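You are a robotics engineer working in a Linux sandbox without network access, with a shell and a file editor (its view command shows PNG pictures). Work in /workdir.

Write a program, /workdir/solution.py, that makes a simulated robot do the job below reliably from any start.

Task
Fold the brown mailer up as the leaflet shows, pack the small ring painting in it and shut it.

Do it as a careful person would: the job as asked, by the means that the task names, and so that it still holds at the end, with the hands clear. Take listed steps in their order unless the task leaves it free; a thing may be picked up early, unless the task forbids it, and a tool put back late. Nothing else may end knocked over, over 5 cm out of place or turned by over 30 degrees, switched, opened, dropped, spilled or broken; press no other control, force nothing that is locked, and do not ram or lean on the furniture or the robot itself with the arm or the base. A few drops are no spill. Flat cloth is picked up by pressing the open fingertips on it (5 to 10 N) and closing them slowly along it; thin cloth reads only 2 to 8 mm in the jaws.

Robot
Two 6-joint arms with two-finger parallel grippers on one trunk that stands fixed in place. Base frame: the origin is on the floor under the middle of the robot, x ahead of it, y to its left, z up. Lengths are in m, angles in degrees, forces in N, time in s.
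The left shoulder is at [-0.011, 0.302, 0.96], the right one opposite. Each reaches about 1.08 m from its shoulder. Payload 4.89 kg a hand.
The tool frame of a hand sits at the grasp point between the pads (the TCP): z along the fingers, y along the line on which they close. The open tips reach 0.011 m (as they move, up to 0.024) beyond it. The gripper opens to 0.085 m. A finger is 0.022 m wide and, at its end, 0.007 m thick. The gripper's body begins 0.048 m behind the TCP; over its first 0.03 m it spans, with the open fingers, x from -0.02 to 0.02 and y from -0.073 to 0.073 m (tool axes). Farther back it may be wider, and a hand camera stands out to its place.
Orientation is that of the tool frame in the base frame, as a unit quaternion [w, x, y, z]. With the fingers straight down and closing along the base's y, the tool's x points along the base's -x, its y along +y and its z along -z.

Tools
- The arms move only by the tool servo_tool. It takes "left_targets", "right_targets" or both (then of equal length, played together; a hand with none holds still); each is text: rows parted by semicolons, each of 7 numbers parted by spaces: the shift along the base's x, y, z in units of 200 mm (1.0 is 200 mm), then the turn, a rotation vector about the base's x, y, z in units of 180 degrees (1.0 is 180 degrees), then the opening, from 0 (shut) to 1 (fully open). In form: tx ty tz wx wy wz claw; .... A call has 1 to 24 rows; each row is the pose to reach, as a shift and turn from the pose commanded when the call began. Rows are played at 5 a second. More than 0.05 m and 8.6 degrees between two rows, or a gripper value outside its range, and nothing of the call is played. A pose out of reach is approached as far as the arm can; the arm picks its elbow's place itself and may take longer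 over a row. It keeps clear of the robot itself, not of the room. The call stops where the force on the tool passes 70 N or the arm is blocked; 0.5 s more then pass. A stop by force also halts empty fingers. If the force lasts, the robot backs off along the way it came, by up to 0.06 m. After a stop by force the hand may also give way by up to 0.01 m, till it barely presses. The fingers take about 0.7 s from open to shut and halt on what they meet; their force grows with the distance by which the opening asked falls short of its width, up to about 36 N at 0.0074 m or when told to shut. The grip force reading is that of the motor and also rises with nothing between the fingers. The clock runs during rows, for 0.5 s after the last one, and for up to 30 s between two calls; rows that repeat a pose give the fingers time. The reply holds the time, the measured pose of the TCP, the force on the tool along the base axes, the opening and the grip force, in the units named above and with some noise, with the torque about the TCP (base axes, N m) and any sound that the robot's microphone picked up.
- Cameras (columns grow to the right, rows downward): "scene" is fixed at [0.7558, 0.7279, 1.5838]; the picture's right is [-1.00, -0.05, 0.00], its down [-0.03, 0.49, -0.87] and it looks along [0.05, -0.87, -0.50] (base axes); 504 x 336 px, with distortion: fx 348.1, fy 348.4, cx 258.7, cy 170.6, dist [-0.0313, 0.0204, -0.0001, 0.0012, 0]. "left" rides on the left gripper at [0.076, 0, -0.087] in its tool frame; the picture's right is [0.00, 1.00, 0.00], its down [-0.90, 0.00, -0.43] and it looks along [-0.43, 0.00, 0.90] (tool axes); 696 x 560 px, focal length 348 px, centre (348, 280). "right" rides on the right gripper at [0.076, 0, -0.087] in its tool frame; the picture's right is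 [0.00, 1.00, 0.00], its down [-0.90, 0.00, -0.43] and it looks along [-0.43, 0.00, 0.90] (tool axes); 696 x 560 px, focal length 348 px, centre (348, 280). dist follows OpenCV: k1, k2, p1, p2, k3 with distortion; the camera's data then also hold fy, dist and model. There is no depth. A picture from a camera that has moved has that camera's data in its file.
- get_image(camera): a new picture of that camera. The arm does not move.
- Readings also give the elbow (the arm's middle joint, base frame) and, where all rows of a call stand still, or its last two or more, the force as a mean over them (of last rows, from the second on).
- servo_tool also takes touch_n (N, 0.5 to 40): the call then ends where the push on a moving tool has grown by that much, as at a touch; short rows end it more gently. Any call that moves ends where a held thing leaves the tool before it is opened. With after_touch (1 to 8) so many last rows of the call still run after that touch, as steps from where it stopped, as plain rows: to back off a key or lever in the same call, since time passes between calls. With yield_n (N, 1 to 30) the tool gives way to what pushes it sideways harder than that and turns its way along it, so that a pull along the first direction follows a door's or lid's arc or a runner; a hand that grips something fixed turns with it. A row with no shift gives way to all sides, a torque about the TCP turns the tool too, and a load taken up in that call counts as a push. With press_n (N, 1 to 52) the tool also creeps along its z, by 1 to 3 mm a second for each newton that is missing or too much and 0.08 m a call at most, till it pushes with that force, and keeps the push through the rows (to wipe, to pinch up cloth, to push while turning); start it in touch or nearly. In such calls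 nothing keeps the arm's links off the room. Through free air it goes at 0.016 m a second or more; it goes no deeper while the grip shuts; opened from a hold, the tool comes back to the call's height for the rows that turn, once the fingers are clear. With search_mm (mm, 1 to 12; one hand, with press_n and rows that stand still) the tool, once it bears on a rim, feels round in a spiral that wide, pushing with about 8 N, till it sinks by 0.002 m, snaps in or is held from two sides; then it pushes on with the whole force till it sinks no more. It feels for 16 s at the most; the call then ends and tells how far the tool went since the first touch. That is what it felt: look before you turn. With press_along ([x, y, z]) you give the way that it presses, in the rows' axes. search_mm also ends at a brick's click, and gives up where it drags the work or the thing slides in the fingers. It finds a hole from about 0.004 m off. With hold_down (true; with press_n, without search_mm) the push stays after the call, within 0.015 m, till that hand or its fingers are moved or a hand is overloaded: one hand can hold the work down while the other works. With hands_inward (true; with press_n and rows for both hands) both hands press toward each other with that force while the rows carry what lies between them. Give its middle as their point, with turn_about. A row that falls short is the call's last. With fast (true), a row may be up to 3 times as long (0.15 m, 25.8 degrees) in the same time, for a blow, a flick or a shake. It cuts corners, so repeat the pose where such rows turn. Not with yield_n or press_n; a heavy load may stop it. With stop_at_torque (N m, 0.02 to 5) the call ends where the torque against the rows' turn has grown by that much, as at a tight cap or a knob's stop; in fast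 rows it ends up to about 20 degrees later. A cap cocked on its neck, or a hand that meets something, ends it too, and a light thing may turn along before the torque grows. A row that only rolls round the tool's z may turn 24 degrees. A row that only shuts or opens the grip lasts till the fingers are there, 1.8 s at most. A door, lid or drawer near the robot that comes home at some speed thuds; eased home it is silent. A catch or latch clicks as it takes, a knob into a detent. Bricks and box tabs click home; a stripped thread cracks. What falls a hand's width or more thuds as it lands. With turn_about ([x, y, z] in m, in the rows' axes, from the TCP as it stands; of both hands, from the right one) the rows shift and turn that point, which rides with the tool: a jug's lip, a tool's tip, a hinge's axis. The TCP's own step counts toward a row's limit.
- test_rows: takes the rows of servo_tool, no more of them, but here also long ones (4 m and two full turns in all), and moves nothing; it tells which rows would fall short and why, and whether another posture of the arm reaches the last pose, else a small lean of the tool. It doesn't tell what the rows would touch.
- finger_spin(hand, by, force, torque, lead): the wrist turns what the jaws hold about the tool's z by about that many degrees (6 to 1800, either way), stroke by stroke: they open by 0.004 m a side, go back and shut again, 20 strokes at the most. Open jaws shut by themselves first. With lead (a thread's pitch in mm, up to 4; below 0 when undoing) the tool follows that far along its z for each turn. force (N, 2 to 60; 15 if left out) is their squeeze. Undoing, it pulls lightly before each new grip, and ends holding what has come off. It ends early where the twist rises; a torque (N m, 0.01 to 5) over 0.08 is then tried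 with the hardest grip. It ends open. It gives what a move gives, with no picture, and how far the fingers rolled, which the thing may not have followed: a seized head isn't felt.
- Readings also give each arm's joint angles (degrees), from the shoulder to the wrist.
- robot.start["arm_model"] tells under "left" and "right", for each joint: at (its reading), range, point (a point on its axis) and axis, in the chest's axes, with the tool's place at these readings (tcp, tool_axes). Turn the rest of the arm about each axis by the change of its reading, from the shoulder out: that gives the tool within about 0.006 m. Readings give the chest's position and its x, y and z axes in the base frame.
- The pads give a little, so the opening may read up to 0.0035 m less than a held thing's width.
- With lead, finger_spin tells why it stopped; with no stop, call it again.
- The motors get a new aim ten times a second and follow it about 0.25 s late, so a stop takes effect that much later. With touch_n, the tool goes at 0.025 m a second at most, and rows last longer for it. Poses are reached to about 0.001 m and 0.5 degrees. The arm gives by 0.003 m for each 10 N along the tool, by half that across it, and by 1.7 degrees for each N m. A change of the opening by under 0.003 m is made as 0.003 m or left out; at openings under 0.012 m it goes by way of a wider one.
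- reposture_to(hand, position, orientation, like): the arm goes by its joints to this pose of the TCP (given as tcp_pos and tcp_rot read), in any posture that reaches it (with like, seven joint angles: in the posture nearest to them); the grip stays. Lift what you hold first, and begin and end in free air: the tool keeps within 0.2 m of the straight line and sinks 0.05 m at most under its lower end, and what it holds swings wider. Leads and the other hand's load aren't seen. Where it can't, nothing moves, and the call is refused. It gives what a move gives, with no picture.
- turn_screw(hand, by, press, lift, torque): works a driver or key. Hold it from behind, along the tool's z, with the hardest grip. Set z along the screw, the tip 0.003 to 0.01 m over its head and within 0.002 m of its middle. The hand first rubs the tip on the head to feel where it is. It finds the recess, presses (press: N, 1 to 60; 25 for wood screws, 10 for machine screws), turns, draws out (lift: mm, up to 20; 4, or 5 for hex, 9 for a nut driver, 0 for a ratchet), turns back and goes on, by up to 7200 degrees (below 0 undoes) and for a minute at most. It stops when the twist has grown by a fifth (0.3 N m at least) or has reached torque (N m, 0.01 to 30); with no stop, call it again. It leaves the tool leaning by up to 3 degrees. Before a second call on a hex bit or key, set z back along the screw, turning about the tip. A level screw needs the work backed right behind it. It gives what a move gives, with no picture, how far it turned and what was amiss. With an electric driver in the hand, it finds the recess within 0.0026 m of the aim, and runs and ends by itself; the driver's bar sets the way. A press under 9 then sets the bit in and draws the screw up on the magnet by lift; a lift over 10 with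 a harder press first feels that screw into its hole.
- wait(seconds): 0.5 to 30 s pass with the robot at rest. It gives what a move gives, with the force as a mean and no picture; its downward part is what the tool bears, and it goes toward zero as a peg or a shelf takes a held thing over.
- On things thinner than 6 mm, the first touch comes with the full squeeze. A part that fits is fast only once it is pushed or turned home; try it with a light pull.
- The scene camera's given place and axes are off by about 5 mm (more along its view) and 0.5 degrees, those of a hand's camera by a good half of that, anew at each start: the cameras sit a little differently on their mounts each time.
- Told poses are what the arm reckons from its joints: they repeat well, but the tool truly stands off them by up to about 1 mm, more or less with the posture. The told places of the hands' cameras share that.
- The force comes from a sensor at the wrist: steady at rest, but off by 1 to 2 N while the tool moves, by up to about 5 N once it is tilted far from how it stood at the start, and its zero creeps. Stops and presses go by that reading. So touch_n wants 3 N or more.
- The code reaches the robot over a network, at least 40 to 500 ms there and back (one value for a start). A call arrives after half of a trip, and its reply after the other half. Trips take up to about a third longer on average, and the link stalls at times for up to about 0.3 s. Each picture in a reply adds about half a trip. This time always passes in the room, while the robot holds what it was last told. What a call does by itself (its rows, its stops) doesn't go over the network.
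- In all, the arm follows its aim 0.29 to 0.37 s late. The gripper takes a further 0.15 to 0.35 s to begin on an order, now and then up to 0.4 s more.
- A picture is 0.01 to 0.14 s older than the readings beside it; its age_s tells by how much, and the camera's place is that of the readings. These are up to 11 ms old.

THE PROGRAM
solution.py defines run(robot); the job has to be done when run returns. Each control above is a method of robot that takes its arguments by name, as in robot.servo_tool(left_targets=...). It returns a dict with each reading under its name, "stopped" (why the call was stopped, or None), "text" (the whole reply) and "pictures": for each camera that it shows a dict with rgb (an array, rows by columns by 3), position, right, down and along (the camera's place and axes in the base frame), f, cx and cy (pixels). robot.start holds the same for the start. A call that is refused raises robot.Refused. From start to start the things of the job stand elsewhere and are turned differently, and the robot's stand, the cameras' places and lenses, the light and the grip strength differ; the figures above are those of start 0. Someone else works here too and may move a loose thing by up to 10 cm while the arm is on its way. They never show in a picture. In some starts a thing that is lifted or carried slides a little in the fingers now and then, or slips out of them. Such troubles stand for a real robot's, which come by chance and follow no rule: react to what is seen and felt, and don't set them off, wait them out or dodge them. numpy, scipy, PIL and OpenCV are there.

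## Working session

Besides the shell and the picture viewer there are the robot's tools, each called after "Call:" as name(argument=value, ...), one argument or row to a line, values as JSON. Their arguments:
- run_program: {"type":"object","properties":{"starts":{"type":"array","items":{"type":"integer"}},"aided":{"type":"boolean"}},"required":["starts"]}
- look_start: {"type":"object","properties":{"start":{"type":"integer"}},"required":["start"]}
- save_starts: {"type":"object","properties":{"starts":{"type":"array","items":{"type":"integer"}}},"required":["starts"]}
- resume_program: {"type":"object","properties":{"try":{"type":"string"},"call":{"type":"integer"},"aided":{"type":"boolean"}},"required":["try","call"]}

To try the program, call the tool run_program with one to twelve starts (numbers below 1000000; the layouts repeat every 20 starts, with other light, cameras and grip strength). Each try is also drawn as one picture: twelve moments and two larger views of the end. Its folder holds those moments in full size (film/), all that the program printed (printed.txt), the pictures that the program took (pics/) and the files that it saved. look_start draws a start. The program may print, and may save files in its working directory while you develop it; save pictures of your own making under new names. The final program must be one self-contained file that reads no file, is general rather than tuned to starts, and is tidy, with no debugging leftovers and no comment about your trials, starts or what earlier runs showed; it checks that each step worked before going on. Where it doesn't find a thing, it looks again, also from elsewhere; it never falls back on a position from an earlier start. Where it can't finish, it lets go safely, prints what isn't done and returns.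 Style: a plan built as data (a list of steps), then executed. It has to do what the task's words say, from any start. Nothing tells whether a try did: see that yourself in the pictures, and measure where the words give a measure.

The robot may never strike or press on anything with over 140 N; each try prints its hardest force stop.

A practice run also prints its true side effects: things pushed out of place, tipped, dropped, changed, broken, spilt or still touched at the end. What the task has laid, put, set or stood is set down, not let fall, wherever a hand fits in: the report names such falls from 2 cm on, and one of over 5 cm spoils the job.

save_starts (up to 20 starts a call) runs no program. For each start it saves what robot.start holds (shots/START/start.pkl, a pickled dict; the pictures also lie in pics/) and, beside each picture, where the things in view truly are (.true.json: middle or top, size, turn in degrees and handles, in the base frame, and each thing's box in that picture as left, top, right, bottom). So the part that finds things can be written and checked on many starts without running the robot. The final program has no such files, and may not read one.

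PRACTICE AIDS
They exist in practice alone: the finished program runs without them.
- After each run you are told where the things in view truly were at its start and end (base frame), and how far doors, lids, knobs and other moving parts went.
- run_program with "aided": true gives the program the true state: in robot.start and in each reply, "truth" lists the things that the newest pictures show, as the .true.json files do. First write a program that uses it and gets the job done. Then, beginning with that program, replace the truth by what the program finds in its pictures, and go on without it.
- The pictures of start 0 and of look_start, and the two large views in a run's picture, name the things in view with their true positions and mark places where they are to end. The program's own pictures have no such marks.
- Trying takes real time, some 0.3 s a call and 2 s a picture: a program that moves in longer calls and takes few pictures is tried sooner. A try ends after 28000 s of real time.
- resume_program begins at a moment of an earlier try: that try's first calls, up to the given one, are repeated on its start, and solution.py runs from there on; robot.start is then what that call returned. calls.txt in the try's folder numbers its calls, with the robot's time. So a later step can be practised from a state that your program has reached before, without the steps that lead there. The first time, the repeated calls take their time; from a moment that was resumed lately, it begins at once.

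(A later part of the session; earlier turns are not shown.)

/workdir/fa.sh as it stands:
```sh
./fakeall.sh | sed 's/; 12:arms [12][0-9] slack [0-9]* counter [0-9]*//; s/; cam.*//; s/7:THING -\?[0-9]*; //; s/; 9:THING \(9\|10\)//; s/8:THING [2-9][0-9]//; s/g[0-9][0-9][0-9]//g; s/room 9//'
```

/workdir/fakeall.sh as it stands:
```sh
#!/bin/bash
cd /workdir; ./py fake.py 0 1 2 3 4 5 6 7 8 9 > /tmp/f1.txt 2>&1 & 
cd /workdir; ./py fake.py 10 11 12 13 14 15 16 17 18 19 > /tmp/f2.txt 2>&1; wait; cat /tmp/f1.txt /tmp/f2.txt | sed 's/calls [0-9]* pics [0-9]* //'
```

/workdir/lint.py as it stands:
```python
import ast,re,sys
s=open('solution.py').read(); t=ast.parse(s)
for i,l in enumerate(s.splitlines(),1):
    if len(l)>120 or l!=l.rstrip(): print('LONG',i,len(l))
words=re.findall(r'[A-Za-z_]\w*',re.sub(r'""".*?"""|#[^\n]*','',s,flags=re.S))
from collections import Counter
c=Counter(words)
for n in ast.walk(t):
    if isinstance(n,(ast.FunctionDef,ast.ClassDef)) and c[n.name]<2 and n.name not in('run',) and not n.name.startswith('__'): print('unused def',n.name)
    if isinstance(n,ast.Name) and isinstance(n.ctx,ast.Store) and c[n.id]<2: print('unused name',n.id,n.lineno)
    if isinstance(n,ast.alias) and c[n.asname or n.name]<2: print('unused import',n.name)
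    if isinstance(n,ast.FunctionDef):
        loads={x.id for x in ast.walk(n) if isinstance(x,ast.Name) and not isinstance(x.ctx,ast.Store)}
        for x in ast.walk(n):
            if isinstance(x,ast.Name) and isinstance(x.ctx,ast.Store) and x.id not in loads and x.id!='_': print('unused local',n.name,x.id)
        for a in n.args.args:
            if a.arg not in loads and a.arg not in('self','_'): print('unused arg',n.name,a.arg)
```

Call:
resume_program(
  try="146_start629",
  call=171,
  aided=true,
)

```text
start 629: the program ran to its end; ended at 382 s after 31 calls; force stops 0; side effects: none; picture: runs/150_start629/film.png
truly, at the start (base frame, m): brown mailer middle [0.745, -0.001, 0.913], turned -56.0 degrees; small ring painting middle [0.812, 0.344, 0.967], turned -177.0 degrees; brown mailer inside top [0.748, 0.001, 0.914], turned -56.0 degrees; brown mailer left front ear middle [0.608, 0.048, 0.913], turned to -0.0 degrees (shut 90.0, open 0.0); brown mailer front wall middle [0.672, -0.05, 0.913], turned to -0.0 degrees (shut 90.0, open 0.0); brown mailer left inner wall middle [0.646, 0.148, 0.913], turned to 0.0 degrees (shut 90.0, open 0.0); brown mailer left wall top middle [0.662, 0.123, 0.913], turned to -0.0 degrees (shut 90.0, open 0.0); brown mailer right front ear middle [0.738, -0.147, 0.913], turned to -0.0 degrees (shut 90.0, open 0.0); brown mailer left outer wall middle [0.678, 0.098, 0.913], turned to -0.0 degrees (shut 90.0, open 0.0); brown mailer left back ear middle [0.752, 0.144, 0.913], turned to -0.0 degrees (shut 90.0, open 0.0)
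truly, at the end (base frame, m): brown mailer middle [0.647, -0.009, 0.912], turned -10.0 degrees; small ring painting middle [0.812, 0.344, 0.967], turned -177.0 degrees; brown mailer inside top [0.648, -0.005, 0.914], turned -10.0 degrees; brown mailer right front ear middle [0.733, -0.06, 0.938], turned to 81.2 degrees (shut 90.0, open 0.0); brown mailer right back ear middle [0.746, 0.009, 0.938], turned to 80.2 degrees (shut 90.0, open 0.0); brown mailer right outer wall middle [0.765, -0.03, 0.913], turned to 0.9 degrees (shut 90.0, open 0.0); brown mailer right wall top middle [0.794, -0.035, 0.913], turned to -0.0 degrees (shut 90.0, open 0.0); brown mailer left lid wing middle [0.558, 0.071, 1.027], turned to -0.3 degrees (shut 90.0, open 0.0); brown mailer left wall top middle [0.558, 0.007, 0.965], turned to 93.2 degrees (shut 90.0, open 0.0); brown mailer right inner wall middle [0.823, -0.04, 0.914], turned to -0.2 degrees (shut 90.0, open 0.0); brown mailer front wall middle [0.636, -0.07, 0.939], turned to 89.8 degrees (shut 90.0, open 0.0); brown mailer right lid wing middle [0.758, 0.035, 1.027], turned to 1.2 degrees (shut 90.0, open 0.0); brown mailer back wall middle [0.658, 0.052, 0.939], turned to 89.8 degrees (shut 90.0, open 0.0); brown mailer lid middle [0.658, 0.053, 1.025], turned to -1.3 degrees (shut 90.0, open 0.0); brown mailer left inner wall middle [0.562, 0.006, 0.939], turned to 86.0 degrees (shut 90.0, open 0.0); brown mailer left outer wall middle [0.555, 0.007, 0.939], turned to 89.5 degrees (shut 90.0, open 0.0)
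truly, parts that move: brown mailer left front ear turns from 90 (shut) to 0 (open) degrees: -0 at the start, -11 to 139.8 on the way, 89.5 at the end; brown mailer front wall turns from 90 (shut) to 0 (open) degrees: -0 at the start, -0 to 141.5 on the way, 89.8 at the end; brown mailer left inner wall turns from 90 (shut) to 0 (open) degrees: 0 at the start, 0 to 109.4 on the way, 86 at the end; brown mailer left wall top turns from 90 (shut) to 0 (open) degrees: -0 at the start, -0 to 99.6 on the way, 93.2 at the end; brown mailer right front ear turns from 90 (shut) to 0 (open) degrees: -0 at the start, -8.7 to 141.7 on the way, 81.2 at the end; brown mailer left outer wall turns from 90 (shut) to 0 (open) degrees: -0 at the start, -2.2 to 90.5 on the way, 89.5 at the end; brown mailer left back ear turns from 90 (shut) to 0 (open) degrees: -0 at the start, -9.6 to 141.2 on the way, 89.5 at the end; brown mailer right outer wall turns from 90 (shut) to 0 (open) degrees: -0 at the start, -9.4 to 1.1 on the way, 0.9 at the end
locked True
[-98.  64.] w49 F[-4.5 -2.6] 87/1/1/89/89 tilt 0 z [1. 2.]
[-99.  71.] w66 F[-4.6 -2.5] 87/1/1/89/89 tilt 0 z [1. 2.]
[-72.  52.] w52 F[-2.7  2. ] 90/66/12/90/90 tilt 0 z [1. 2.]
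[-72.  39.] w45 F[-0.7  3.3] 90/99/13/90/90 tilt 0 z [0. 2.]
```

```bash
cd /workdir && cat src/[1-9]*.py > solution.py && python3 lint.py; rm -rf bak/src_151; cp -r src bak/src_151; cp solution.py bak/solution_151.py; diff bak/solution_141.py solution.py | grep -c '^[<>]'; export OMP_NUM_THREADS=1 OPENBLAS_NUM_THREADS=1; timeout 560 bash fa.sh > /tmp/fa.txt; wc -l < /tmp/fa.txt; grep -E "FAIL|Error" /tmp/fa.txt; sed 's/.*P\([lr]\)/P\1/' /tmp/fa.txt | tr '\n' ';' | cut -c1-900
```

```text
52
20
Pr70/56 room 8 r(118,70,60) | 8:THING 5;Pr40/50  r(185,69,60) | ;Pr40/50  r(106,70,60) | 7:THING 9;Pr40/50  r(120,70,60) | 7:THING 10;Pr40/53  r(95,70,60) | ;Pr30/50  r(122,70,60) | ;Pr40/50  r(117,69,60)g86 | 2:OWN -8/34; ;Pr40/50  r(110,70,60) | 2:OWN 7/53; 7:THING 10;Pl60/50  r(97,70,60) | 7:THING 8;Pl40/68  r(637,50,30)g28 | 2:OWN -12/46; 3:OWN -30/40;Pr40/50  r(158,50,75) | ;Pl50/50  r(93,70,60) | 7:THING 9;Pr40/56  r(191,69,60) | 7:THING 9;Pl70/85 room 6 r(112,69,60)g95 | 8:OWN 29/36;Pr40/50  r(154,69,60) | 7:THING 10;Pr40/56  r(148,70,60) | ;Pl60/50  r(104,70,60) | 7:THING 10;Pr40/50  r(97,70,60) | 2:OWN -9/45; ;Pr40/50  r(155,69,60) | ;Pr40/50  r(153,70,60) | 2:OWN 10/61; 7:THING 10;
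```

Call:
run_program(
  starts=[813,809,800,808,810,811,816,801,802,803],
  aided=false,
)

```text
start 813: the program ran to its end; ended at 797 s after 317 calls; force stops 0; side effects: none; picture: runs/151_start813/film.png
truly, at the start (base frame, m): brown mailer middle [0.849, -0.273, 0.913], turned 97.0 degrees; small ring painting middle [1.049, -0.051, 0.967], turned 98.0 degrees; brown mailer inside top [0.845, -0.273, 0.914], turned 97.0 degrees; brown mailer tuck flap middle [0.594, -0.306, 0.912], turned to 0.0 degrees (shut 90.0, open 0.0); brown mailer left lid wing middle [0.687, -0.396, 0.913], turned to 0.0 degrees (shut 90.0, open 0.0); brown mailer lid middle [0.676, -0.296, 0.913], turned to 0.0 degrees (shut 90.0, open 0.0); grey wiping cloth middle [0.518, -0.657, 0.912], its own corners [[0.312, -0.673, 0.912], [0.526, -0.857, 0.912], [0.714, -0.644, 0.912], [0.5, -0.461, 0.912]], 100% lying open; brown mailer right lid wing middle [0.661, -0.195, 0.913], turned to 0.0 degrees (shut 90.0, open 0.0); brown mailer left back ear middle [0.778, -0.4, 0.913], turned to -0.0 degrees (shut 90.0, open 0.0); brown mailer back wall middle [0.761, -0.284, 0.913], turned to -0.1 degrees (shut 90.0, open 0.0)
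truly, at the end (base frame, m): brown mailer middle [0.627, -0.281, 0.912], turned -74.0 degrees; brown mailer inside top [0.631, -0.28, 0.914], turned -74.0 degrees; brown mailer left wall top middle [0.602, -0.194, 0.965], turned to 94.1 degrees (shut 90.0, open 0.0); brown mailer left outer wall middle [0.601, -0.191, 0.939], turned to 89.5 degrees (shut 90.0, open 0.0); brown mailer left lid wing middle [0.603, -0.202, 0.944], turned to 88.8 degrees (shut 90.0, open 0.0); brown mailer left inner wall middle [0.603, -0.198, 0.939], turned to 85.1 degrees (shut 90.0, open 0.0); brown mailer left back ear middle [0.634, -0.185, 0.937], turned to 89.5 degrees (shut 90.0, open 0.0); brown mailer front wall middle [0.568, -0.298, 0.939], turned to 89.1 degrees (shut 90.0, open 0.0); brown mailer tuck flap middle [0.57, -0.297, 0.938], turned to 88.7 degrees (shut 90.0, open 0.0); brown mailer lid middle [0.627, -0.281, 0.963], turned to 90.9 degrees (shut 90.0, open 0.0); brown mailer back wall middle [0.685, -0.264, 0.939], turned to 91.3 degrees (shut 90.0, open 0.0); brown mailer right lid wing middle [0.649, -0.36, 0.944], turned to 88.8 degrees (shut 90.0, open 0.0); brown mailer right wall top middle [0.652, -0.367, 0.965], turned to 91.2 degrees (shut 90.0, open 0.0); brown mailer right front ear middle [0.619, -0.377, 0.938], turned to 89.5 degrees (shut 90.0, open 0.0); brown mailer right inner wall middle [0.651, -0.364, 0.939], turned to 88.0 degrees (shut 90.0, open 0.0); brown mailer right outer wall middle [0.653, -0.371, 0.939], turned to 89.5 degrees (shut 90.0, open 0.0)
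truly, parts that move: brown mailer tuck flap turns from 90 (shut) to 0 (open) degrees: 0 at the start, -0.1 to 120.1 on the way, 88.7 at the end; brown mailer left lid wing turns from 90 (shut) to 0 (open) degrees: 0 at the start, 0 to 143.3 on the way, 88.8 at the end; brown mailer lid turns from 90 (shut) to 0 (open) degrees: 0 at the start, -11.3 to 90.9 on the way, 90.9 at the end; brown mailer right lid wing turns from 90 (shut) to 0 (open) degrees: 0 at the start, 0 to 144.6 on the way, 88.8 at the end; brown mailer left back ear turns from 90 (shut) to 0 (open) degrees: -0 at the start, -9.5 to 136.9 on the way, 89.5 at the end; brown mailer back wall turns from 90 (shut) to 0 (open) degrees: -0.1 at the start, -0.2 to 140.5 on the way, 91.3 at the end; brown mailer left outer wall turns from 90 (shut) to 0 (open) degrees: -0 at the start, -2 to 90.5 on the way, 89.5 at the end; brown mailer right back ear turns from 90 (shut) to 0 (open) degrees: -0 at the start, -6.5 to 140 on the way, 89.5 at the end
The mailer is folded, packed and shut.

start 809: the program ran to its end; ended at 763 s after 335 calls; force stops 0; side effects: none; picture: runs/151_start809/film.png
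truly, at the start (base frame, m): brown mailer middle [0.745, -0.001, 0.913], turned -56.0 degrees; small ring painting middle [0.812, 0.344, 0.967], turned -177.0 degrees; brown mailer inside top [0.748, 0.001, 0.914], turned -56.0 degrees; brown mailer left front ear middle [0.608, 0.048, 0.913], turned to -0.0 degrees (shut 90.0, open 0.0); brown mailer front wall middle [0.672, -0.05, 0.913], turned to -0.0 degrees (shut 90.0, open 0.0); brown mailer left inner wall middle [0.646, 0.148, 0.913], turned to 0.0 degrees (shut 90.0, open 0.0); brown mailer left wall top middle [0.662, 0.123, 0.913], turned to -0.0 degrees (shut 90.0, open 0.0); brown mailer right front ear middle [0.738, -0.147, 0.913], turned to -0.0 degrees (shut 90.0, open 0.0); brown mailer left outer wall middle [0.678, 0.098, 0.913], turned to -0.0 degrees (shut 90.0, open 0.0)
truly, at the end (base frame, m): brown mailer middle [0.625, -0.221, 0.912], turned -60.0 degrees; small ring painting middle [0.633, -0.215, 0.922], turned 120.0 degrees; brown mailer inside top [0.629, -0.219, 0.914], turned -60.0 degrees; brown mailer left wall top middle [0.58, -0.143, 0.965], turned to 92.9 degrees (shut 90.0, open 0.0); brown mailer left front ear middle [0.55, -0.16, 0.938], turned to 89.5 degrees (shut 90.0, open 0.0); brown mailer left outer wall middle [0.578, -0.14, 0.939], turned to 89.5 degrees (shut 90.0, open 0.0); brown mailer left inner wall middle [0.582, -0.146, 0.939], turned to 86.4 degrees (shut 90.0, open 0.0); brown mailer left lid wing middle [0.583, -0.15, 0.944], turned to 88.8 degrees (shut 90.0, open 0.0); brown mailer left back ear middle [0.609, -0.126, 0.937], turned to 89.5 degrees (shut 90.0, open 0.0); brown mailer front wall middle [0.572, -0.252, 0.939], turned to 89.1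 degrees (shut 90.0, open 0.0); brown mailer tuck flap middle [0.574, -0.25, 0.938], turned to 88.7 degrees (shut 90.0, open 0.0); brown mailer lid middle [0.625, -0.22, 0.963], turned to 90.9 degrees (shut 90.0, open 0.0); brown mailer back wall middle [0.678, -0.19, 0.939], turned to 91.3 degrees (shut 90.0, open 0.0); brown mailer right lid wing middle [0.666, -0.292, 0.944], turned to 88.8 degrees (shut 90.0, open 0.0); brown mailer right wall top middle [0.671, -0.298, 0.965], turned to 92.4 degrees (shut 90.0, open 0.0); brown mailer right front ear middle [0.64, -0.316, 0.938], turned to 89.5 degrees (shut 90.0, open 0.0)
truly, parts that move: brown mailer left front ear turns from 90 (shut) to 0 (open) degrees: -0 at the start, -11.4 to 141.8 on the way, 89.5 at the end; brown mailer front wall turns from 90 (shut) to 0 (open) degrees: -0 at the start, -0 to 141.7 on the way, 89.1 at the end; brown mailer left inner wall turns from 90 (shut) to 0 (open) degrees: 0 at the start, 0 to 109.7 on the way, 86.4 at the end; brown mailer left wall top turns from 90 (shut) to 0 (open) degrees: -0 at the start, -0 to 99.6 on the way, 92.9 at the end; brown mailer right front ear turns from 90 (shut) to 0 (open) degrees: -0 at the start, -10.1 to 141 on the way, 89.5 at the end; brown mailer left outer wall turns from 90 (shut) to 0 (open) degrees: -0 at the start, -2 to 90.5 on the way, 89.5 at the end; brown mailer right outer wall turns from 90 (shut) to 0 (open) degrees: -0 at the start, -6 to 90.5 on the way, 89.5 at the end; brown mailer right wall top turns from 90 (shut) to 0 (open) degrees: -0 at the start, -1.5 to 99.6 on the way, 92.4 at the end
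The mailer is folded, packed and shut.

start 800: the program ran to its end; ended at 709 s after 313 calls; force stops 0; side effects: none; picture: runs/151_start800/film.png
truly, at the start (base frame, m): brown mailer middle [0.853, -0.271, 0.913], turned 111.0 degrees; small ring painting middle [1.008, -0.072, 0.967], turned 85.0 degrees; brown mailer inside top [0.85, -0.272, 0.914], turned 111.0 degrees; brown mailer tuck flap middle [0.613, -0.362, 0.912], turned to 0.0 degrees (shut 90.0, open 0.0); brown mailer left lid wing middle [0.725, -0.428, 0.913], turned to 0.0 degrees (shut 90.0, open 0.0); brown mailer lid middle [0.69, -0.333, 0.913], turned to 0.0 degrees (shut 90.0, open 0.0); grey wiping cloth middle [0.483, -0.693, 0.912], its own corners [[0.277, -0.709, 0.912], [0.491, -0.892, 0.912], [0.679, -0.68, 0.912], [0.465, -0.496, 0.912]], 100% lying open; brown mailer right lid wing middle [0.652, -0.239, 0.913], turned to 0.0 degrees (shut 90.0, open 0.0); brown mailer back wall middle [0.771, -0.302, 0.913], turned to -0.1 degrees (shut 90.0, open 0.0); brown mailer left back ear middle [0.814, -0.411, 0.913], turned to -0.0 degrees (shut 90.0, open 0.0)
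truly, at the end (base frame, m): brown mailer middle [0.63, -0.284, 0.912], turned -74.0 degrees; brown mailer inside top [0.634, -0.283, 0.914], turned -74.0 degrees; brown mailer left wall top middle [0.606, -0.197, 0.965], turned to 92.5 degrees (shut 90.0, open 0.0); brown mailer left outer wall middle [0.605, -0.194, 0.939], turned to 89.5 degrees (shut 90.0, open 0.0); brown mailer left lid wing middle [0.607, -0.205, 0.944], turned to 88.8 degrees (shut 90.0, open 0.0); brown mailer left inner wall middle [0.607, -0.201, 0.939], turned to 86.7 degrees (shut 90.0, open 0.0); brown mailer left back ear middle [0.638, -0.188, 0.937], turned to 89.5 degrees (shut 90.0, open 0.0); brown mailer front wall middle [0.571, -0.301, 0.939], turned to 89.2 degrees (shut 90.0, open 0.0); brown mailer tuck flap middle [0.574, -0.3, 0.938], turned to 88.7 degrees (shut 90.0, open 0.0); brown mailer lid middle [0.631, -0.284, 0.963], turned to 90.8 degrees (shut 90.0, open 0.0); brown mailer back wall middle [0.689, -0.267, 0.939], turned to 91.2 degrees (shut 90.0, open 0.0); brown mailer right lid wing middle [0.652, -0.363, 0.944], turned to 88.8 degrees (shut 90.0, open 0.0); brown mailer right wall top middle [0.655, -0.371, 0.965], turned to 90.7 degrees (shut 90.0, open 0.0); brown mailer right front ear middle [0.622, -0.38, 0.938], turned to 89.5 degrees (shut 90.0, open 0.0); brown mailer right inner wall middle [0.654, -0.367, 0.939], turned to 88.6 degrees (shut 90.0, open 0.0); brown mailer right outer wall middle [0.656, -0.374, 0.939], turned to 89.5 degrees (shut 90.0, open 0.0)
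truly, parts that move: brown mailer tuck flap turns from 90 (shut) to 0 (open) degrees: 0 at the start, 0 to 123.4 on the way, 88.7 at the end; brown mailer left lid wing turns from 90 (shut) to 0 (open) degrees: 0 at the start, 0 to 143 on the way, 88.8 at the end; brown mailer lid turns from 90 (shut) to 0 (open) degrees: 0 at the start, -11.3 to 90.9 on the way, 90.8 at the end; brown mailer right lid wing turns from 90 (shut) to 0 (open) degrees: 0 at the start, 0 to 143.3 on the way, 88.8 at the end; brown mailer back wall turns from 90 (shut) to 0 (open) degrees: -0.1 at the start, -0.1 to 140.9 on the way, 91.2 at the end; brown mailer left back ear turns from 90 (shut) to 0 (open) degrees: -0 at the start, -10.4 to 141.1 on the way, 89.5 at the end; brown mailer right back ear turns from 90 (shut) to 0 (open) degrees: -0 at the start, -7 to 138.8 on the way, 89.5 at the end; brown mailer left outer wall turns from 90 (shut) to 0 (open) degrees: -0 at the start, -2 to 90.5 on the way, 89.5 at the end
The mailer is folded, packed and shut.

start 808: the program ran to its end; ended at 694 s after 313 calls; force stops 0; side effects: none; picture: runs/151_start808/film.png
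truly, at the start (base frame, m): brown mailer middle [0.823, -0.198, 0.913], turned 117.0 degrees; small ring painting middle [1.005, -0.013, 0.967], turned -161.0 degrees; brown mailer inside top [0.819, -0.2, 0.914], turned 117.0 degrees; brown mailer tuck flap middle [0.593, -0.313, 0.912], turned to 0.0 degrees (shut 90.0, open 0.0); brown mailer lid middle [0.667, -0.276, 0.913], turned to 0.0 degrees (shut 90.0, open 0.0); brown mailer left lid wing middle [0.71, -0.367, 0.913], turned to 0.0 degrees (shut 90.0, open 0.0); brown mailer right lid wing middle [0.62, -0.186, 0.913], turned to 0.0 degrees (shut 90.0, open 0.0); brown mailer back wall middle [0.744, -0.237, 0.913], turned to -0.1 degrees (shut 90.0, open 0.0); brown mailer left back ear middle [0.798, -0.341, 0.913], turned to -0.0 degrees (shut 90.0, open 0.0); brown mailer right back ear middle [0.693, -0.132, 0.913], turned to -0.0 degrees (shut 90.0, open 0.0); brown mailer right inner wall middle [0.743, -0.037, 0.913], turned to 0.0 degrees (shut 90.0, open 0.0); grey wiping cloth middle [0.518, -0.658, 0.912], its own corners [[0.312, -0.674, 0.912], [0.526, -0.857, 0.912], [0.714, -0.644, 0.912], [0.5, -0.461, 0.912]], 100% lying open; brown mailer right wall top middle [0.756, -0.064, 0.913], turned to -0.0 degrees (shut 90.0, open 0.0); brown mailer right outer wall middle [0.769, -0.09, 0.913], turned to -0.0 degrees (shut 90.0, open 0.0)
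truly, at the end (base frame, m): brown mailer middle [0.625, -0.285, 0.912], turned -74.0 degrees; small ring painting middle [0.635, -0.281, 0.922], turned -74.0 degrees; brown mailer inside top [0.629, -0.284, 0.914], turned -74.0 degrees; brown mailer left wall top middle [0.6, -0.198, 0.965], turned to 93.5 degrees (shut 90.0, open 0.0); brown mailer left outer wall middle [0.599, -0.195, 0.939], turned to 89.5 degrees (shut 90.0, open 0.0); brown mailer left lid wing middle [0.601, -0.206, 0.944], turned to 88.8 degrees (shut 90.0, open 0.0); brown mailer left inner wall middle [0.601, -0.202, 0.939], turned to 85.8 degrees (shut 90.0, open 0.0); brown mailer left back ear middle [0.632, -0.189, 0.937], turned to 89.5 degrees (shut 90.0, open 0.0); brown mailer front wall middle [0.565, -0.302, 0.939], turned to 89.1 degrees (shut 90.0, open 0.0); brown mailer tuck flap middle [0.568, -0.301, 0.938], turned to 88.7 degrees (shut 90.0, open 0.0); brown mailer lid middle [0.625, -0.285, 0.963], turned to 90.9 degrees (shut 90.0, open 0.0); brown mailer back wall middle [0.683, -0.268, 0.939], turned to 91.3 degrees (shut 90.0, open 0.0); brown mailer right lid wing middle [0.647, -0.364, 0.944], turned to 88.8 degrees (shut 90.0, open 0.0); brown mailer right wall top middle [0.65, -0.371, 0.965], turned to 92.9 degrees (shut 90.0, open 0.0); brown mailer right front ear middle [0.617, -0.381, 0.938], turned to 89.5 degrees (shut 90.0, open 0.0); brown mailer right inner wall middle [0.649, -0.368, 0.939], turned to 86.3 degrees (shut 90.0, open 0.0)
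truly, parts that move: brown mailer tuck flap turns from 90 (shut) to 0 (open) degrees: 0 at the start, -0.2 to 123.2 on the way, 88.7 at the end; brown mailer lid turns from 90 (shut) to 0 (open) degrees: 0 at the start, -11 to 90.9 on the way, 90.9 at the end; brown mailer left lid wing turns from 90 (shut) to 0 (open) degrees: 0 at the start, 0 to 145 on the way, 88.8 at the end; brown mailer right lid wing turns from 90 (shut) to 0 (open) degrees: 0 at the start, 0 to 143.3 on the way, 88.8 at the end; brown mailer back wall turns from 90 (shut) to 0 (open) degrees: -0.1 at the start, -0.2 to 141 on the way, 91.3 at the end; brown mailer left back ear turns from 90 (shut) to 0 (open) degrees: -0 at the start, -10.6 to 140.8 on the way, 89.5 at the end; brown mailer right back ear turns from 90 (shut) to 0 (open) degrees: -0 at the start, -7.2 to 140.7 on the way, 89.5 at the end; brown mailer right inner wall turns from 90 (shut) to 0 (open) degrees: 0 at the start, -0.7 to 108.6 on the way, 86.3 at the end
The mailer is folded, packed and shut.

start 810: the program ran to its end; ended at 753 s after 316 calls; force stops 0; side effects: none; picture: runs/151_start810/film.png
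truly, at the start (base frame, m): brown mailer middle [0.827, -0.442, 0.913], turned 135.0 degrees; small ring painting middle [1.006, -0.042, 0.967], turned -121.0 degrees; brown mailer inside top [0.824, -0.445, 0.914], turned 135.0 degrees; brown mailer right lid wing middle [0.631, -0.496, 0.913], turned to 0.0 degrees (shut 90.0, open 0.0); brown mailer right back ear middle [0.683, -0.421, 0.913], turned to -0.0 degrees (shut 90.0, open 0.0); brown mailer tuck flap middle [0.646, -0.625, 0.912], turned to 0.0 degrees (shut 90.0, open 0.0); brown mailer lid middle [0.704, -0.566, 0.913], turned to 0.0 degrees (shut 90.0, open 0.0); brown mailer right inner wall middle [0.7, -0.316, 0.913], turned to 0.0 degrees (shut 90.0, open 0.0); brown mailer back wall middle [0.765, -0.505, 0.913], turned to -0.1 degrees (shut 90.0, open 0.0); brown mailer right wall top middle [0.721, -0.337, 0.913], turned to -0.0 degrees (shut 90.0, open 0.0); grey wiping cloth middle [0.483, -0.763, 0.912], its own corners [[0.277, -0.78, 0.912], [0.491, -0.963, 0.912], [0.679, -0.75, 0.912], [0.465, -0.567, 0.912]], 100% lying open; brown mailer right outer wall middle [0.742, -0.358, 0.913], turned to -0.0 degrees (shut 90.0, open 0.0); brown mailer left lid wing middle [0.775, -0.639, 0.913], turned to 0.0 degrees (shut 90.0, open 0.0)
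truly, at the end (base frame, m): small ring painting middle [0.618, -0.344, 0.922], turned -61.0 degrees; brown mailer left wall top middle [0.563, -0.27, 0.965], turned to 94.4 degrees (shut 90.0, open 0.0); brown mailer left outer wall middle [0.561, -0.267, 0.939], turned to 89.5 degrees (shut 90.0, open 0.0); brown mailer left lid wing middle [0.566, -0.277, 0.944], turned to 88.8 degrees (shut 90.0, open 0.0); brown mailer left inner wall middle [0.565, -0.273, 0.939], turned to 84.8 degrees (shut 90.0, open 0.0); brown mailer front wall middle [0.554, -0.379, 0.939], turned to 89.0 degrees (shut 90.0, open 0.0); brown mailer lid middle [0.608, -0.348, 0.963], turned to 90.8 degrees (shut 90.0, open 0.0); brown mailer back wall middle [0.66, -0.318, 0.939], turned to 91.4 degrees (shut 90.0, open 0.0); brown mailer right wall top middle [0.652, -0.427, 0.965], turned to 92.8 degrees (shut 90.0, open 0.0); brown mailer right inner wall middle [0.65, -0.423, 0.939], turned to 86.4 degrees (shut 90.0, open 0.0); brown mailer right outer wall middle [0.654, -0.43, 0.939], turned to 89.5 degrees (shut 90.0, open 0.0); side cupboard drawer middle [0.67, -0.513, 0.753], slid to 0.0 (shut 0.0, open 0.4)
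truly, parts that move: brown mailer right lid wing turns from 90 (shut) to 0 (open) degrees: 0 at the start, 0 to 139.8 on the way, 88.8 at the end; brown mailer right back ear turns from 90 (shut) to 0 (open) degrees: -0 at the start, -6.9 to 142 on the way, 89.6 at the end; brown mailer tuck flap turns from 90 (shut) to 0 (open) degrees: 0 at the start, -0.1 to 127.8 on the way, 88.8 at the end; brown mailer lid turns from 90 (shut) to 0 (open) degrees: 0 at the start, -10.5 to 90.8 on the way, 90.8 at the end; brown mailer right inner wall turns from 90 (shut) to 0 (open) degrees: 0 at the start, -1 to 108.6 on the way, 86.4 at the end; brown mailer back wall turns from 90 (shut) to 0 (open) degrees: -0.1 at the start, -0.2 to 140.8 on the way, 91.4 at the end; brown mailer right wall top turns from 90 (shut) to 0 (open) degrees: -0 at the start, -1.4 to 99.4 on the way, 92.8 at the end; brown mailer right outer wall turns from 90 (shut) to 0 (open) degrees: -0 at the start, -4.2 to 90.5 on the way, 89.5 at the end
The mailer is folded, packed and shut.

start 811: the program ran to its end; ended at 796 s after 316 calls; force stops 0; side effects: none; picture: runs/151_start811/film.png
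truly, at the start (base frame, m): brown mailer middle [0.726, -0.322, 0.913], turned 157.0 degrees; small ring painting middle [1.012, -0.063, 0.967], turned -55.0 degrees; brown mailer inside top [0.724, -0.325, 0.914], turned 157.0 degrees; brown mailer right lid wing middle [0.563, -0.444, 0.913], turned to 0.0 degrees (shut 90.0, open 0.0); brown mailer tuck flap middle [0.625, -0.558, 0.912], turned to 0.0 degrees (shut 90.0, open 0.0); brown mailer lid middle [0.657, -0.482, 0.913], turned to 0.0 degrees (shut 90.0, open 0.0); brown mailer right back ear middle [0.584, -0.356, 0.913], turned to -0.0 degrees (shut 90.0, open 0.0); brown mailer back wall middle [0.691, -0.403, 0.913], turned to -0.1 degrees (shut 90.0, open 0.0); brown mailer right outer wall middle [0.615, -0.275, 0.913], turned to -0.0 degrees (shut 90.0, open 0.0); brown mailer right wall top middle [0.588, -0.263, 0.913], turned to -0.0 degrees (shut 90.0, open 0.0); brown mailer left lid wing middle [0.75, -0.523, 0.913], turned to 0.0 degrees (shut 90.0, open 0.0); brown mailer right inner wall middle [0.561, -0.251, 0.913], turned to 0.0 degrees (shut 90.0, open 0.0); grey wiping cloth middle [0.448, -0.728, 0.912], its own corners [[0.241, -0.744, 0.912], [0.455, -0.927, 0.912], [0.643, -0.715, 0.912], [0.43, -0.532, 0.912]], 100% lying open; brown mailer left back ear middle [0.799, -0.447, 0.913], turned to -0.0 degrees (shut 90.0, open 0.0); brown mailer right front ear middle [0.652, -0.196, 0.913], turned to -0.0 degrees (shut 90.0, open 0.0); brown mailer left outer wall middle [0.836, -0.368, 0.913], turned to -0.0 degrees (shut 90.0, open 0.0)
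truly, at the end (base frame, m): brown mailer left wall top middle [0.599, -0.198, 0.965], turned to 92.9 degrees (shut 90.0, open 0.0); brown mailer left outer wall middle [0.598, -0.195, 0.939], turned to 89.5 degrees (shut 90.0, open 0.0); brown mailer left lid wing middle [0.6, -0.206, 0.944], turned to 88.8 degrees (shut 90.0, open 0.0); brown mailer left inner wall middle [0.6, -0.202, 0.939], turned to 86.3 degrees (shut 90.0, open 0.0); brown mailer front wall middle [0.564, -0.302, 0.939], turned to 89.2 degrees (shut 90.0, open 0.0); brown mailer lid middle [0.624, -0.285, 0.963], turned to 90.9 degrees (shut 90.0, open 0.0); brown mailer back wall middle [0.682, -0.268, 0.939], turned to 91.2 degrees (shut 90.0, open 0.0); brown mailer right wall top middle [0.648, -0.371, 0.965], turned to 92.2 degrees (shut 90.0, open 0.0); brown mailer right inner wall middle [0.647, -0.368, 0.939], turned to 87.0 degrees (shut 90.0, open 0.0); brown mailer right outer wall middle [0.649, -0.375, 0.939], turned to 89.5 degrees (shut 90.0, open 0.0)
truly, parts that move: brown mailer right lid wing turns from 90 (shut) to 0 (open) degrees: 0 at the start, 0 to 144.2 on the way, 88.8 at the end; brown mailer tuck flap turns from 90 (shut) to 0 (open) degrees: 0 at the start, -0.6 to 122.7 on the way, 88.7 at the end; brown mailer lid turns from 90 (shut) to 0 (open) degrees: 0 at the start, -11.5 to 90.9 on the way, 90.9 at the end; brown mailer right back ear turns from 90 (shut) to 0 (open) degrees: -0 at the start, -7.1 to 141.4 on the way, 89.6 at the end; brown mailer back wall turns from 90 (shut) to 0 (open) degrees: -0.1 at the start, -0.1 to 141 on the way, 91.2 at the end; brown mailer right outer wall turns from 90 (shut) to 0 (open) degrees: -0 at the start, -3.8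 to 90.5 on the way, 89.5 at the end; brown mailer right wall top turns from 90 (shut) to 0 (open) degrees: -0 at the start, -1.2 to 99.5 on the way, 92.2 at the end; brown mailer left lid wing turns from 90 (shut) to 0 (open) degrees: 0 at the start, -0.2 to 143.1 on the way, 88.8 at the end
The mailer is folded, packed and shut.

start 816: the program ran to its end; ended at 753 s after 326 calls; force stops 0; side effects: none; picture: runs/151_start816/film.png
truly, at the start (base frame, m): brown mailer middle [0.725, -0.369, 0.912], turned -135.0 degrees; small ring painting middle [0.969, -0.001, 0.967], turned 99.0 degrees; brown mailer inside top [0.728, -0.372, 0.914], turned -135.0 degrees; brown mailer right inner wall middle [0.598, -0.496, 0.912], turned to 0.0 degrees (shut 90.0, open 0.0); brown mailer right wall top middle [0.619, -0.475, 0.912], turned to 0.0 degrees (shut 90.0, open 0.0); brown mailer right outer wall middle [0.64, -0.454, 0.912], turned to 0.0 degrees (shut 90.0, open 0.0); brown mailer right front ear middle [0.581, -0.39, 0.912], turned to -0.0 degrees (shut 90.0, open 0.0); brown mailer right back ear middle [0.703, -0.513, 0.912], turned to 0.0 degrees (shut 90.0, open 0.0); grey wiping cloth middle [0.412, -0.763, 0.912], its own corners [[0.206, -0.78, 0.912], [0.42, -0.963, 0.912], [0.608, -0.75, 0.912], [0.394, -0.567, 0.912]], 100% lying open; brown mailer front wall middle [0.663, -0.307, 0.912], turned to 0.0 degrees (shut 90.0, open 0.0); brown mailer right lid wing middle [0.778, -0.566, 0.912], turned to 0.0 degrees (shut 90.0, open 0.0); brown mailer back wall middle [0.787, -0.432, 0.912], turned to -0.0 degrees (shut 90.0, open 0.0); brown mailer lid middle [0.848, -0.493, 0.912], turned to -0.0 degrees (shut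 90.0, open 0.0); side cupboard drawer middle [0.6, -0.513, 0.753], slid to 0.0 (shut 0.0, open 0.4)
truly, at the end (base frame, m): small ring painting middle [0.629, -0.289, 0.922], turned -75.0 degrees; brown mailer left wall top middle [0.591, -0.205, 0.965], turned to 92.6 degrees (shut 90.0, open 0.0); brown mailer left outer wall middle [0.59, -0.202, 0.939], turned to 89.5 degrees (shut 90.0, open 0.0); brown mailer left inner wall middle [0.592, -0.209, 0.939], turned to 86.7 degrees (shut 90.0, open 0.0); brown mailer left lid wing middle [0.592, -0.213, 0.944], turned to 88.8 degrees (shut 90.0, open 0.0); brown mailer front wall middle [0.558, -0.31, 0.939], turned to 89.0 degrees (shut 90.0, open 0.0); brown mailer lid middle [0.618, -0.291, 0.963], turned to 90.8 degrees (shut 90.0, open 0.0); brown mailer back wall middle [0.676, -0.273, 0.939], turned to 91.4 degrees (shut 90.0, open 0.0); brown mailer right wall top middle [0.644, -0.378, 0.965], turned to 93.3 degrees (shut 90.0, open 0.0); brown mailer right inner wall middle [0.643, -0.374, 0.939], turned to 85.9 degrees (shut 90.0, open 0.0); brown mailer right outer wall middle [0.645, -0.381, 0.939], turned to 89.5 degrees (shut 90.0, open 0.0); picture holder middle [0.97, -0.001, 0.928], turned 101.0 degrees
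truly, parts that move: brown mailer right inner wall turns from 90 (shut) to 0 (open) degrees: 0 at the start, -1.1 to 109.4 on the way, 85.9 at the end; brown mailer right wall top turns from 90 (shut) to 0 (open) degrees: 0 at the start, -1.4 to 99.4 on the way, 93.3 at the end; brown mailer right outer wall turns from 90 (shut) to 0 (open) degrees: 0 at the start, -4 to 90.5 on the way, 89.5 at the end; brown mailer right front ear turns from 90 (shut) to 0 (open) degrees: -0 at the start, -6.6 to 141.8 on the way, 89.5 at the end; brown mailer right back ear turns from 90 (shut) to 0 (open) degrees: 0 at the start, -6.6 to 142.1 on the way, 89.5 at the end; brown mailer front wall turns from 90 (shut) to 0 (open) degrees: 0 at the start, -0.1 to 140.6 on the way, 89 at the end; brown mailer right lid wing turns from 90 (shut) to 0 (open) degrees: 0 at the start, 0 to 143.3 on the way, 88.8 at the end; brown mailer back wall turns from 90 (shut) to 0 (open) degrees: -0 at the start, -0.4 to 140.7 on the way, 91.4 at the end
The mailer is folded, packed and shut.

start 801: the program ran to its end; ended at 763 s after 312 calls; force stops 0; side effects: none; picture: runs/151_start801/film.png
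truly, at the start (base frame, m): brown mailer middle [0.75, -0.334, 0.913], turned -161.0 degrees; small ring painting middle [0.91, -0.098, 0.967], turned -101.0 degrees; brown mailer inside top [0.752, -0.338, 0.914], turned -161.0 degrees; brown mailer right inner wall middle [0.581, -0.393, 0.913], turned to 0.0 degrees (shut 90.0, open 0.0); brown mailer right wall top middle [0.609, -0.384, 0.913], turned to -0.0 degrees (shut 90.0, open 0.0); brown mailer right outer wall middle [0.637, -0.374, 0.913], turned to -0.0 degrees (shut 90.0, open 0.0); brown mailer right front ear middle [0.611, -0.291, 0.913], turned to -0.0 degrees (shut 90.0, open 0.0); brown mailer right back ear middle [0.669, -0.455, 0.913], turned to -0.0 degrees (shut 90.0, open 0.0); brown mailer front wall middle [0.721, -0.251, 0.913], turned to -0.0 degrees (shut 90.0, open 0.0); brown mailer right lid wing middle [0.713, -0.534, 0.913], turned to 0.0 degrees (shut 90.0, open 0.0); brown mailer back wall middle [0.78, -0.417, 0.913], turned to -0.1 degrees (shut 90.0, open 0.0); brown mailer lid middle [0.808, -0.499, 0.913], turned to 0.0 degrees (shut 90.0, open 0.0)
truly, at the end (base frame, m): brown mailer left wall top middle [0.56, -0.238, 0.965], turned to 93.5 degrees (shut 90.0, open 0.0); brown mailer left outer wall middle [0.559, -0.235, 0.939], turned to 89.5 degrees (shut 90.0, open 0.0); brown mailer left lid wing middle [0.561, -0.245, 0.944], turned to 88.8 degrees (shut 90.0, open 0.0); brown mailer left inner wall middle [0.561, -0.241, 0.939], turned to 85.8 degrees (shut 90.0, open 0.0); brown mailer lid middle [0.586, -0.324, 0.963], turned to 90.8 degrees (shut 90.0, open 0.0); brown mailer front wall middle [0.527, -0.342, 0.939], turned to 89.0 degrees (shut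 90.0, open 0.0); brown mailer back wall middle [0.644, -0.306, 0.939], turned to 91.4 degrees (shut 90.0, open 0.0); brown mailer right wall top middle [0.612, -0.41, 0.965], turned to 92.7 degrees (shut 90.0, open 0.0); brown mailer right inner wall middle [0.611, -0.407, 0.939], turned to 86.5 degrees (shut 90.0, open 0.0); brown mailer right outer wall middle [0.613, -0.414, 0.939], turned to 89.5 degrees (shut 90.0, open 0.0); picture holder middle [0.91, -0.098, 0.928], turned -101.0 degrees
truly, parts that move: brown mailer right inner wall turns from 90 (shut) to 0 (open) degrees: 0 at the start, -0.7 to 109.1 on the way, 86.5 at the end; brown mailer right wall top turns from 90 (shut) to 0 (open) degrees: -0 at the start, -1 to 99.5 on the way, 92.7 at the end; brown mailer right outer wall turns from 90 (shut) to 0 (open) degrees: -0 at the start, -4 to 90.5 on the way, 89.5 at the end; brown mailer right front ear turns from 90 (shut) to 0 (open) degrees: -0 at the start, -7.1 to 140.5 on the way, 89.5 at the end; brown mailer right back ear turns from 90 (shut) to 0 (open) degrees: -0 at the start, -7.7 to 141.9 on the way, 89.6 at the end; brown mailer front wall turns from 90 (shut) to 0 (open) degrees: -0 at the start, -0.1 to 140.8 on the way, 89 at the end; brown mailer right lid wing turns from 90 (shut) to 0 (open) degrees: 0 at the start, 0 to 142 on the way, 88.8 at the end; brown mailer back wall turns from 90 (shut) to 0 (open) degrees: -0.1 at the start, -0.2 to 141 on the way, 91.4 at the end
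The mailer is folded, packed and shut.

start 802: the program ran to its end; ended at 710 s after 321 calls; force stops 0; side effects: none; picture: runs/151_start802/film.png
truly, at the start (base frame, m): brown mailer middle [0.745, -0.301, 0.913], turned -132.0 degrees; small ring painting middle [0.99, -0.064, 0.967], turned -8.0 degrees; brown mailer inside top [0.748, -0.304, 0.914], turned -132.0 degrees; brown mailer right inner wall middle [0.625, -0.434, 0.913], turned to 0.0 degrees (shut 90.0, open 0.0); brown mailer right front ear middle [0.602, -0.329, 0.913], turned to -0.0 degrees (shut 90.0, open 0.0); brown mailer right wall top middle [0.645, -0.412, 0.913], turned to -0.0 degrees (shut 90.0, open 0.0); brown mailer right outer wall middle [0.665, -0.39, 0.913], turned to -0.0 degrees (shut 90.0, open 0.0); brown mailer right back ear middle [0.731, -0.446, 0.913], turned to -0.0 degrees (shut 90.0, open 0.0); brown mailer front wall middle [0.68, -0.242, 0.913], turned to -0.0 degrees (shut 90.0, open 0.0); brown mailer back wall middle [0.811, -0.36, 0.913], turned to -0.1 degrees (shut 90.0, open 0.0); brown mailer right lid wing middle [0.808, -0.494, 0.913], turned to 0.0 degrees (shut 90.0, open 0.0)
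truly, at the end (base frame, m): brown mailer middle [0.608, -0.3, 0.912], turned -75.0 degrees; brown mailer inside top [0.612, -0.299, 0.914], turned -75.0 degrees; brown mailer left wall top middle [0.585, -0.213, 0.965], turned to 92.7 degrees (shut 90.0, open 0.0); brown mailer left front ear middle [0.551, -0.222, 0.938], turned to 89.5 degrees (shut 90.0, open 0.0); brown mailer left outer wall middle [0.584, -0.21, 0.939], turned to 89.5 degrees (shut 90.0, open 0.0); brown mailer left lid wing middle [0.586, -0.221, 0.944], turned to 88.8 degrees (shut 90.0, open 0.0); brown mailer left inner wall middle [0.586, -0.217, 0.939], turned to 86.5 degrees (shut 90.0, open 0.0); brown mailer front wall middle [0.548, -0.316, 0.939], turned to 89.0 degrees (shut 90.0, open 0.0); brown mailer lid middle [0.608, -0.3, 0.963], turned to 90.8 degrees (shut 90.0, open 0.0); brown mailer back wall middle [0.667, -0.285, 0.939], turned to 91.4 degrees (shut 90.0, open 0.0); brown mailer right wall top middle [0.631, -0.387, 0.965], turned to 92.2 degrees (shut 90.0, open 0.0); brown mailer right front ear middle [0.597, -0.396, 0.938], turned to 89.5 degrees (shut 90.0, open 0.0); brown mailer right inner wall middle [0.63, -0.384, 0.939], turned to 87.0 degrees (shut 90.0, open 0.0); brown mailer right outer wall middle [0.632, -0.391, 0.939], turned to 89.5 degrees (shut 90.0, open 0.0); brown mailer right back ear middle [0.663, -0.379, 0.937], turned to 89.5 degrees (shut 90.0, open 0.0); picture holder middle [0.99, -0.064, 0.928], turned -8.0 degrees
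truly, parts that move: brown mailer right inner wall turns from 90 (shut) to 0 (open) degrees: 0 at the start, -1.1 to 109 on the way, 87 at the end; brown mailer right front ear turns from 90 (shut) to 0 (open) degrees: -0 at the start, -7.5 to 140.5 on the way, 89.5 at the end; brown mailer right wall top turns from 90 (shut) to 0 (open) degrees: -0 at the start, -1.4 to 99.5 on the way, 92.2 at the end; brown mailer right outer wall turns from 90 (shut) to 0 (open) degrees: -0 at the start, -4.2 to 90.5 on the way, 89.5 at the end; brown mailer right back ear turns from 90 (shut) to 0 (open) degrees: -0 at the start, -6.2 to 141.7 on the way, 89.5 at the end; brown mailer front wall turns from 90 (shut) to 0 (open) degrees: -0 at the start, -0.3 to 140.7 on the way, 89 at the end; brown mailer back wall turns from 90 (shut) to 0 (open) degrees: -0.1 at the start, -0.1 to 140.3 on the way, 91.4 at the end; brown mailer right lid wing turns from 90 (shut) to 0 (open) degrees: 0 at the start, 0 to 144.3 on the way, 88.8 at the end
The mailer is folded, packed and shut.

start 803: the program ran to its end; ended at 801 s after 322 calls; force stops 0; side effects: none; picture: runs/151_start803/film.png
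truly, at the start (base frame, m): brown mailer middle [0.665, -0.326, 0.913], turned -149.0 degrees; small ring painting middle [0.948, -0.052, 0.967], turned 179.0 degrees; brown mailer inside top [0.667, -0.33, 0.914], turned -149.0 degrees; brown mailer right inner wall middle [0.511, -0.418, 0.913], turned to 0.0 degrees (shut 90.0, open 0.0); brown mailer right wall top middle [0.536, -0.403, 0.913], turned to -0.0 degrees (shut 90.0, open 0.0); brown mailer right outer wall middle [0.562, -0.388, 0.913], turned to -0.0 degrees (shut 90.0, open 0.0); brown mailer right back ear middle [0.609, -0.461, 0.913], turned to -0.0 degrees (shut 90.0, open 0.0); brown mailer right front ear middle [0.52, -0.312, 0.913], turned to -0.0 degrees (shut 90.0, open 0.0); brown mailer right lid wing middle [0.668, -0.53, 0.913], turned to 0.0 degrees (shut 90.0, open 0.0); brown mailer back wall middle [0.71, -0.402, 0.913], turned to -0.1 degrees (shut 90.0, open 0.0); brown mailer front wall middle [0.62, -0.251, 0.913], turned to -0.0 degrees (shut 90.0, open 0.0); brown mailer lid middle [0.754, -0.476, 0.913], turned to 0.0 degrees (shut 90.0, open 0.0); grey wiping cloth middle [0.412, -0.763, 0.912], its own corners [[0.206, -0.78, 0.912], [0.42, -0.963, 0.912], [0.608, -0.75, 0.912], [0.394, -0.567, 0.912]], 100% lying open; brown mailer tuck flap middle [0.797, -0.547, 0.912], turned to 0.0 degrees (shut 90.0, open 0.0)
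truly, at the end (base frame, m): brown mailer left wall top middle [0.585, -0.214, 0.965], turned to 91.7 degrees (shut 90.0, open 0.0); brown mailer left outer wall middle [0.584, -0.211, 0.939], turned to 89.5 degrees (shut 90.0, open 0.0); brown mailer left inner wall middle [0.586, -0.218, 0.939], turned to 87.5 degrees (shut 90.0, open 0.0); brown mailer left lid wing middle [0.587, -0.222, 0.944], turned to 88.8 degrees (shut 90.0, open 0.0); brown mailer front wall middle [0.552, -0.319, 0.939], turned to 89.1 degrees (shut 90.0, open 0.0); brown mailer lid middle [0.611, -0.301, 0.963], turned to 90.9 degrees (shut 90.0, open 0.0); brown mailer back wall middle [0.669, -0.283, 0.939], turned to 91.3 degrees (shut 90.0, open 0.0); brown mailer right wall top middle [0.637, -0.387, 0.965], turned to 91.1 degrees (shut 90.0, open 0.0); brown mailer right inner wall middle [0.636, -0.384, 0.939], turned to 88.1 degrees (shut 90.0, open 0.0); brown mailer right outer wall middle [0.638, -0.39, 0.939], turned to 89.5 degrees (shut 90.0, open 0.0); picture holder middle [0.948, -0.052, 0.928], turned 179.0 degrees
truly, parts that move: brown mailer right inner wall turns from 90 (shut) to 0 (open) degrees: 0 at the start, -0.9 to 109.1 on the way, 88.1 at the end; brown mailer right wall top turns from 90 (shut) to 0 (open) degrees: -0 at the start, -1.2 to 99.6 on the way, 91.1 at the end; brown mailer right outer wall turns from 90 (shut) to 0 (open) degrees: -0 at the start, -3.8 to 90.5 on the way, 89.5 at the end; brown mailer right back ear turns from 90 (shut) to 0 (open) degrees: -0 at the start, -6.8 to 139.3 on the way, 89.6 at the end; brown mailer right front ear turns from 90 (shut) to 0 (open) degrees: -0 at the start, -8.4 to 142.7 on the way, 89.5 at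 the end; brown mailer right lid wing turns from 90 (shut) to 0 (open) degrees: 0 at the start, 0 to 139.2 on the way, 88.8 at the end; brown mailer back wall turns from 90 (shut) to 0 (open) degrees: -0.1 at the start, -0.1 to 140.9 on the way, 91.3 at the end; brown mailer front wall turns from 90 (shut) to 0 (open) degrees: -0 at the start, -0.2 to 141.5 on the way, 89.1 at the end
The mailer is folded, packed and shut.
```

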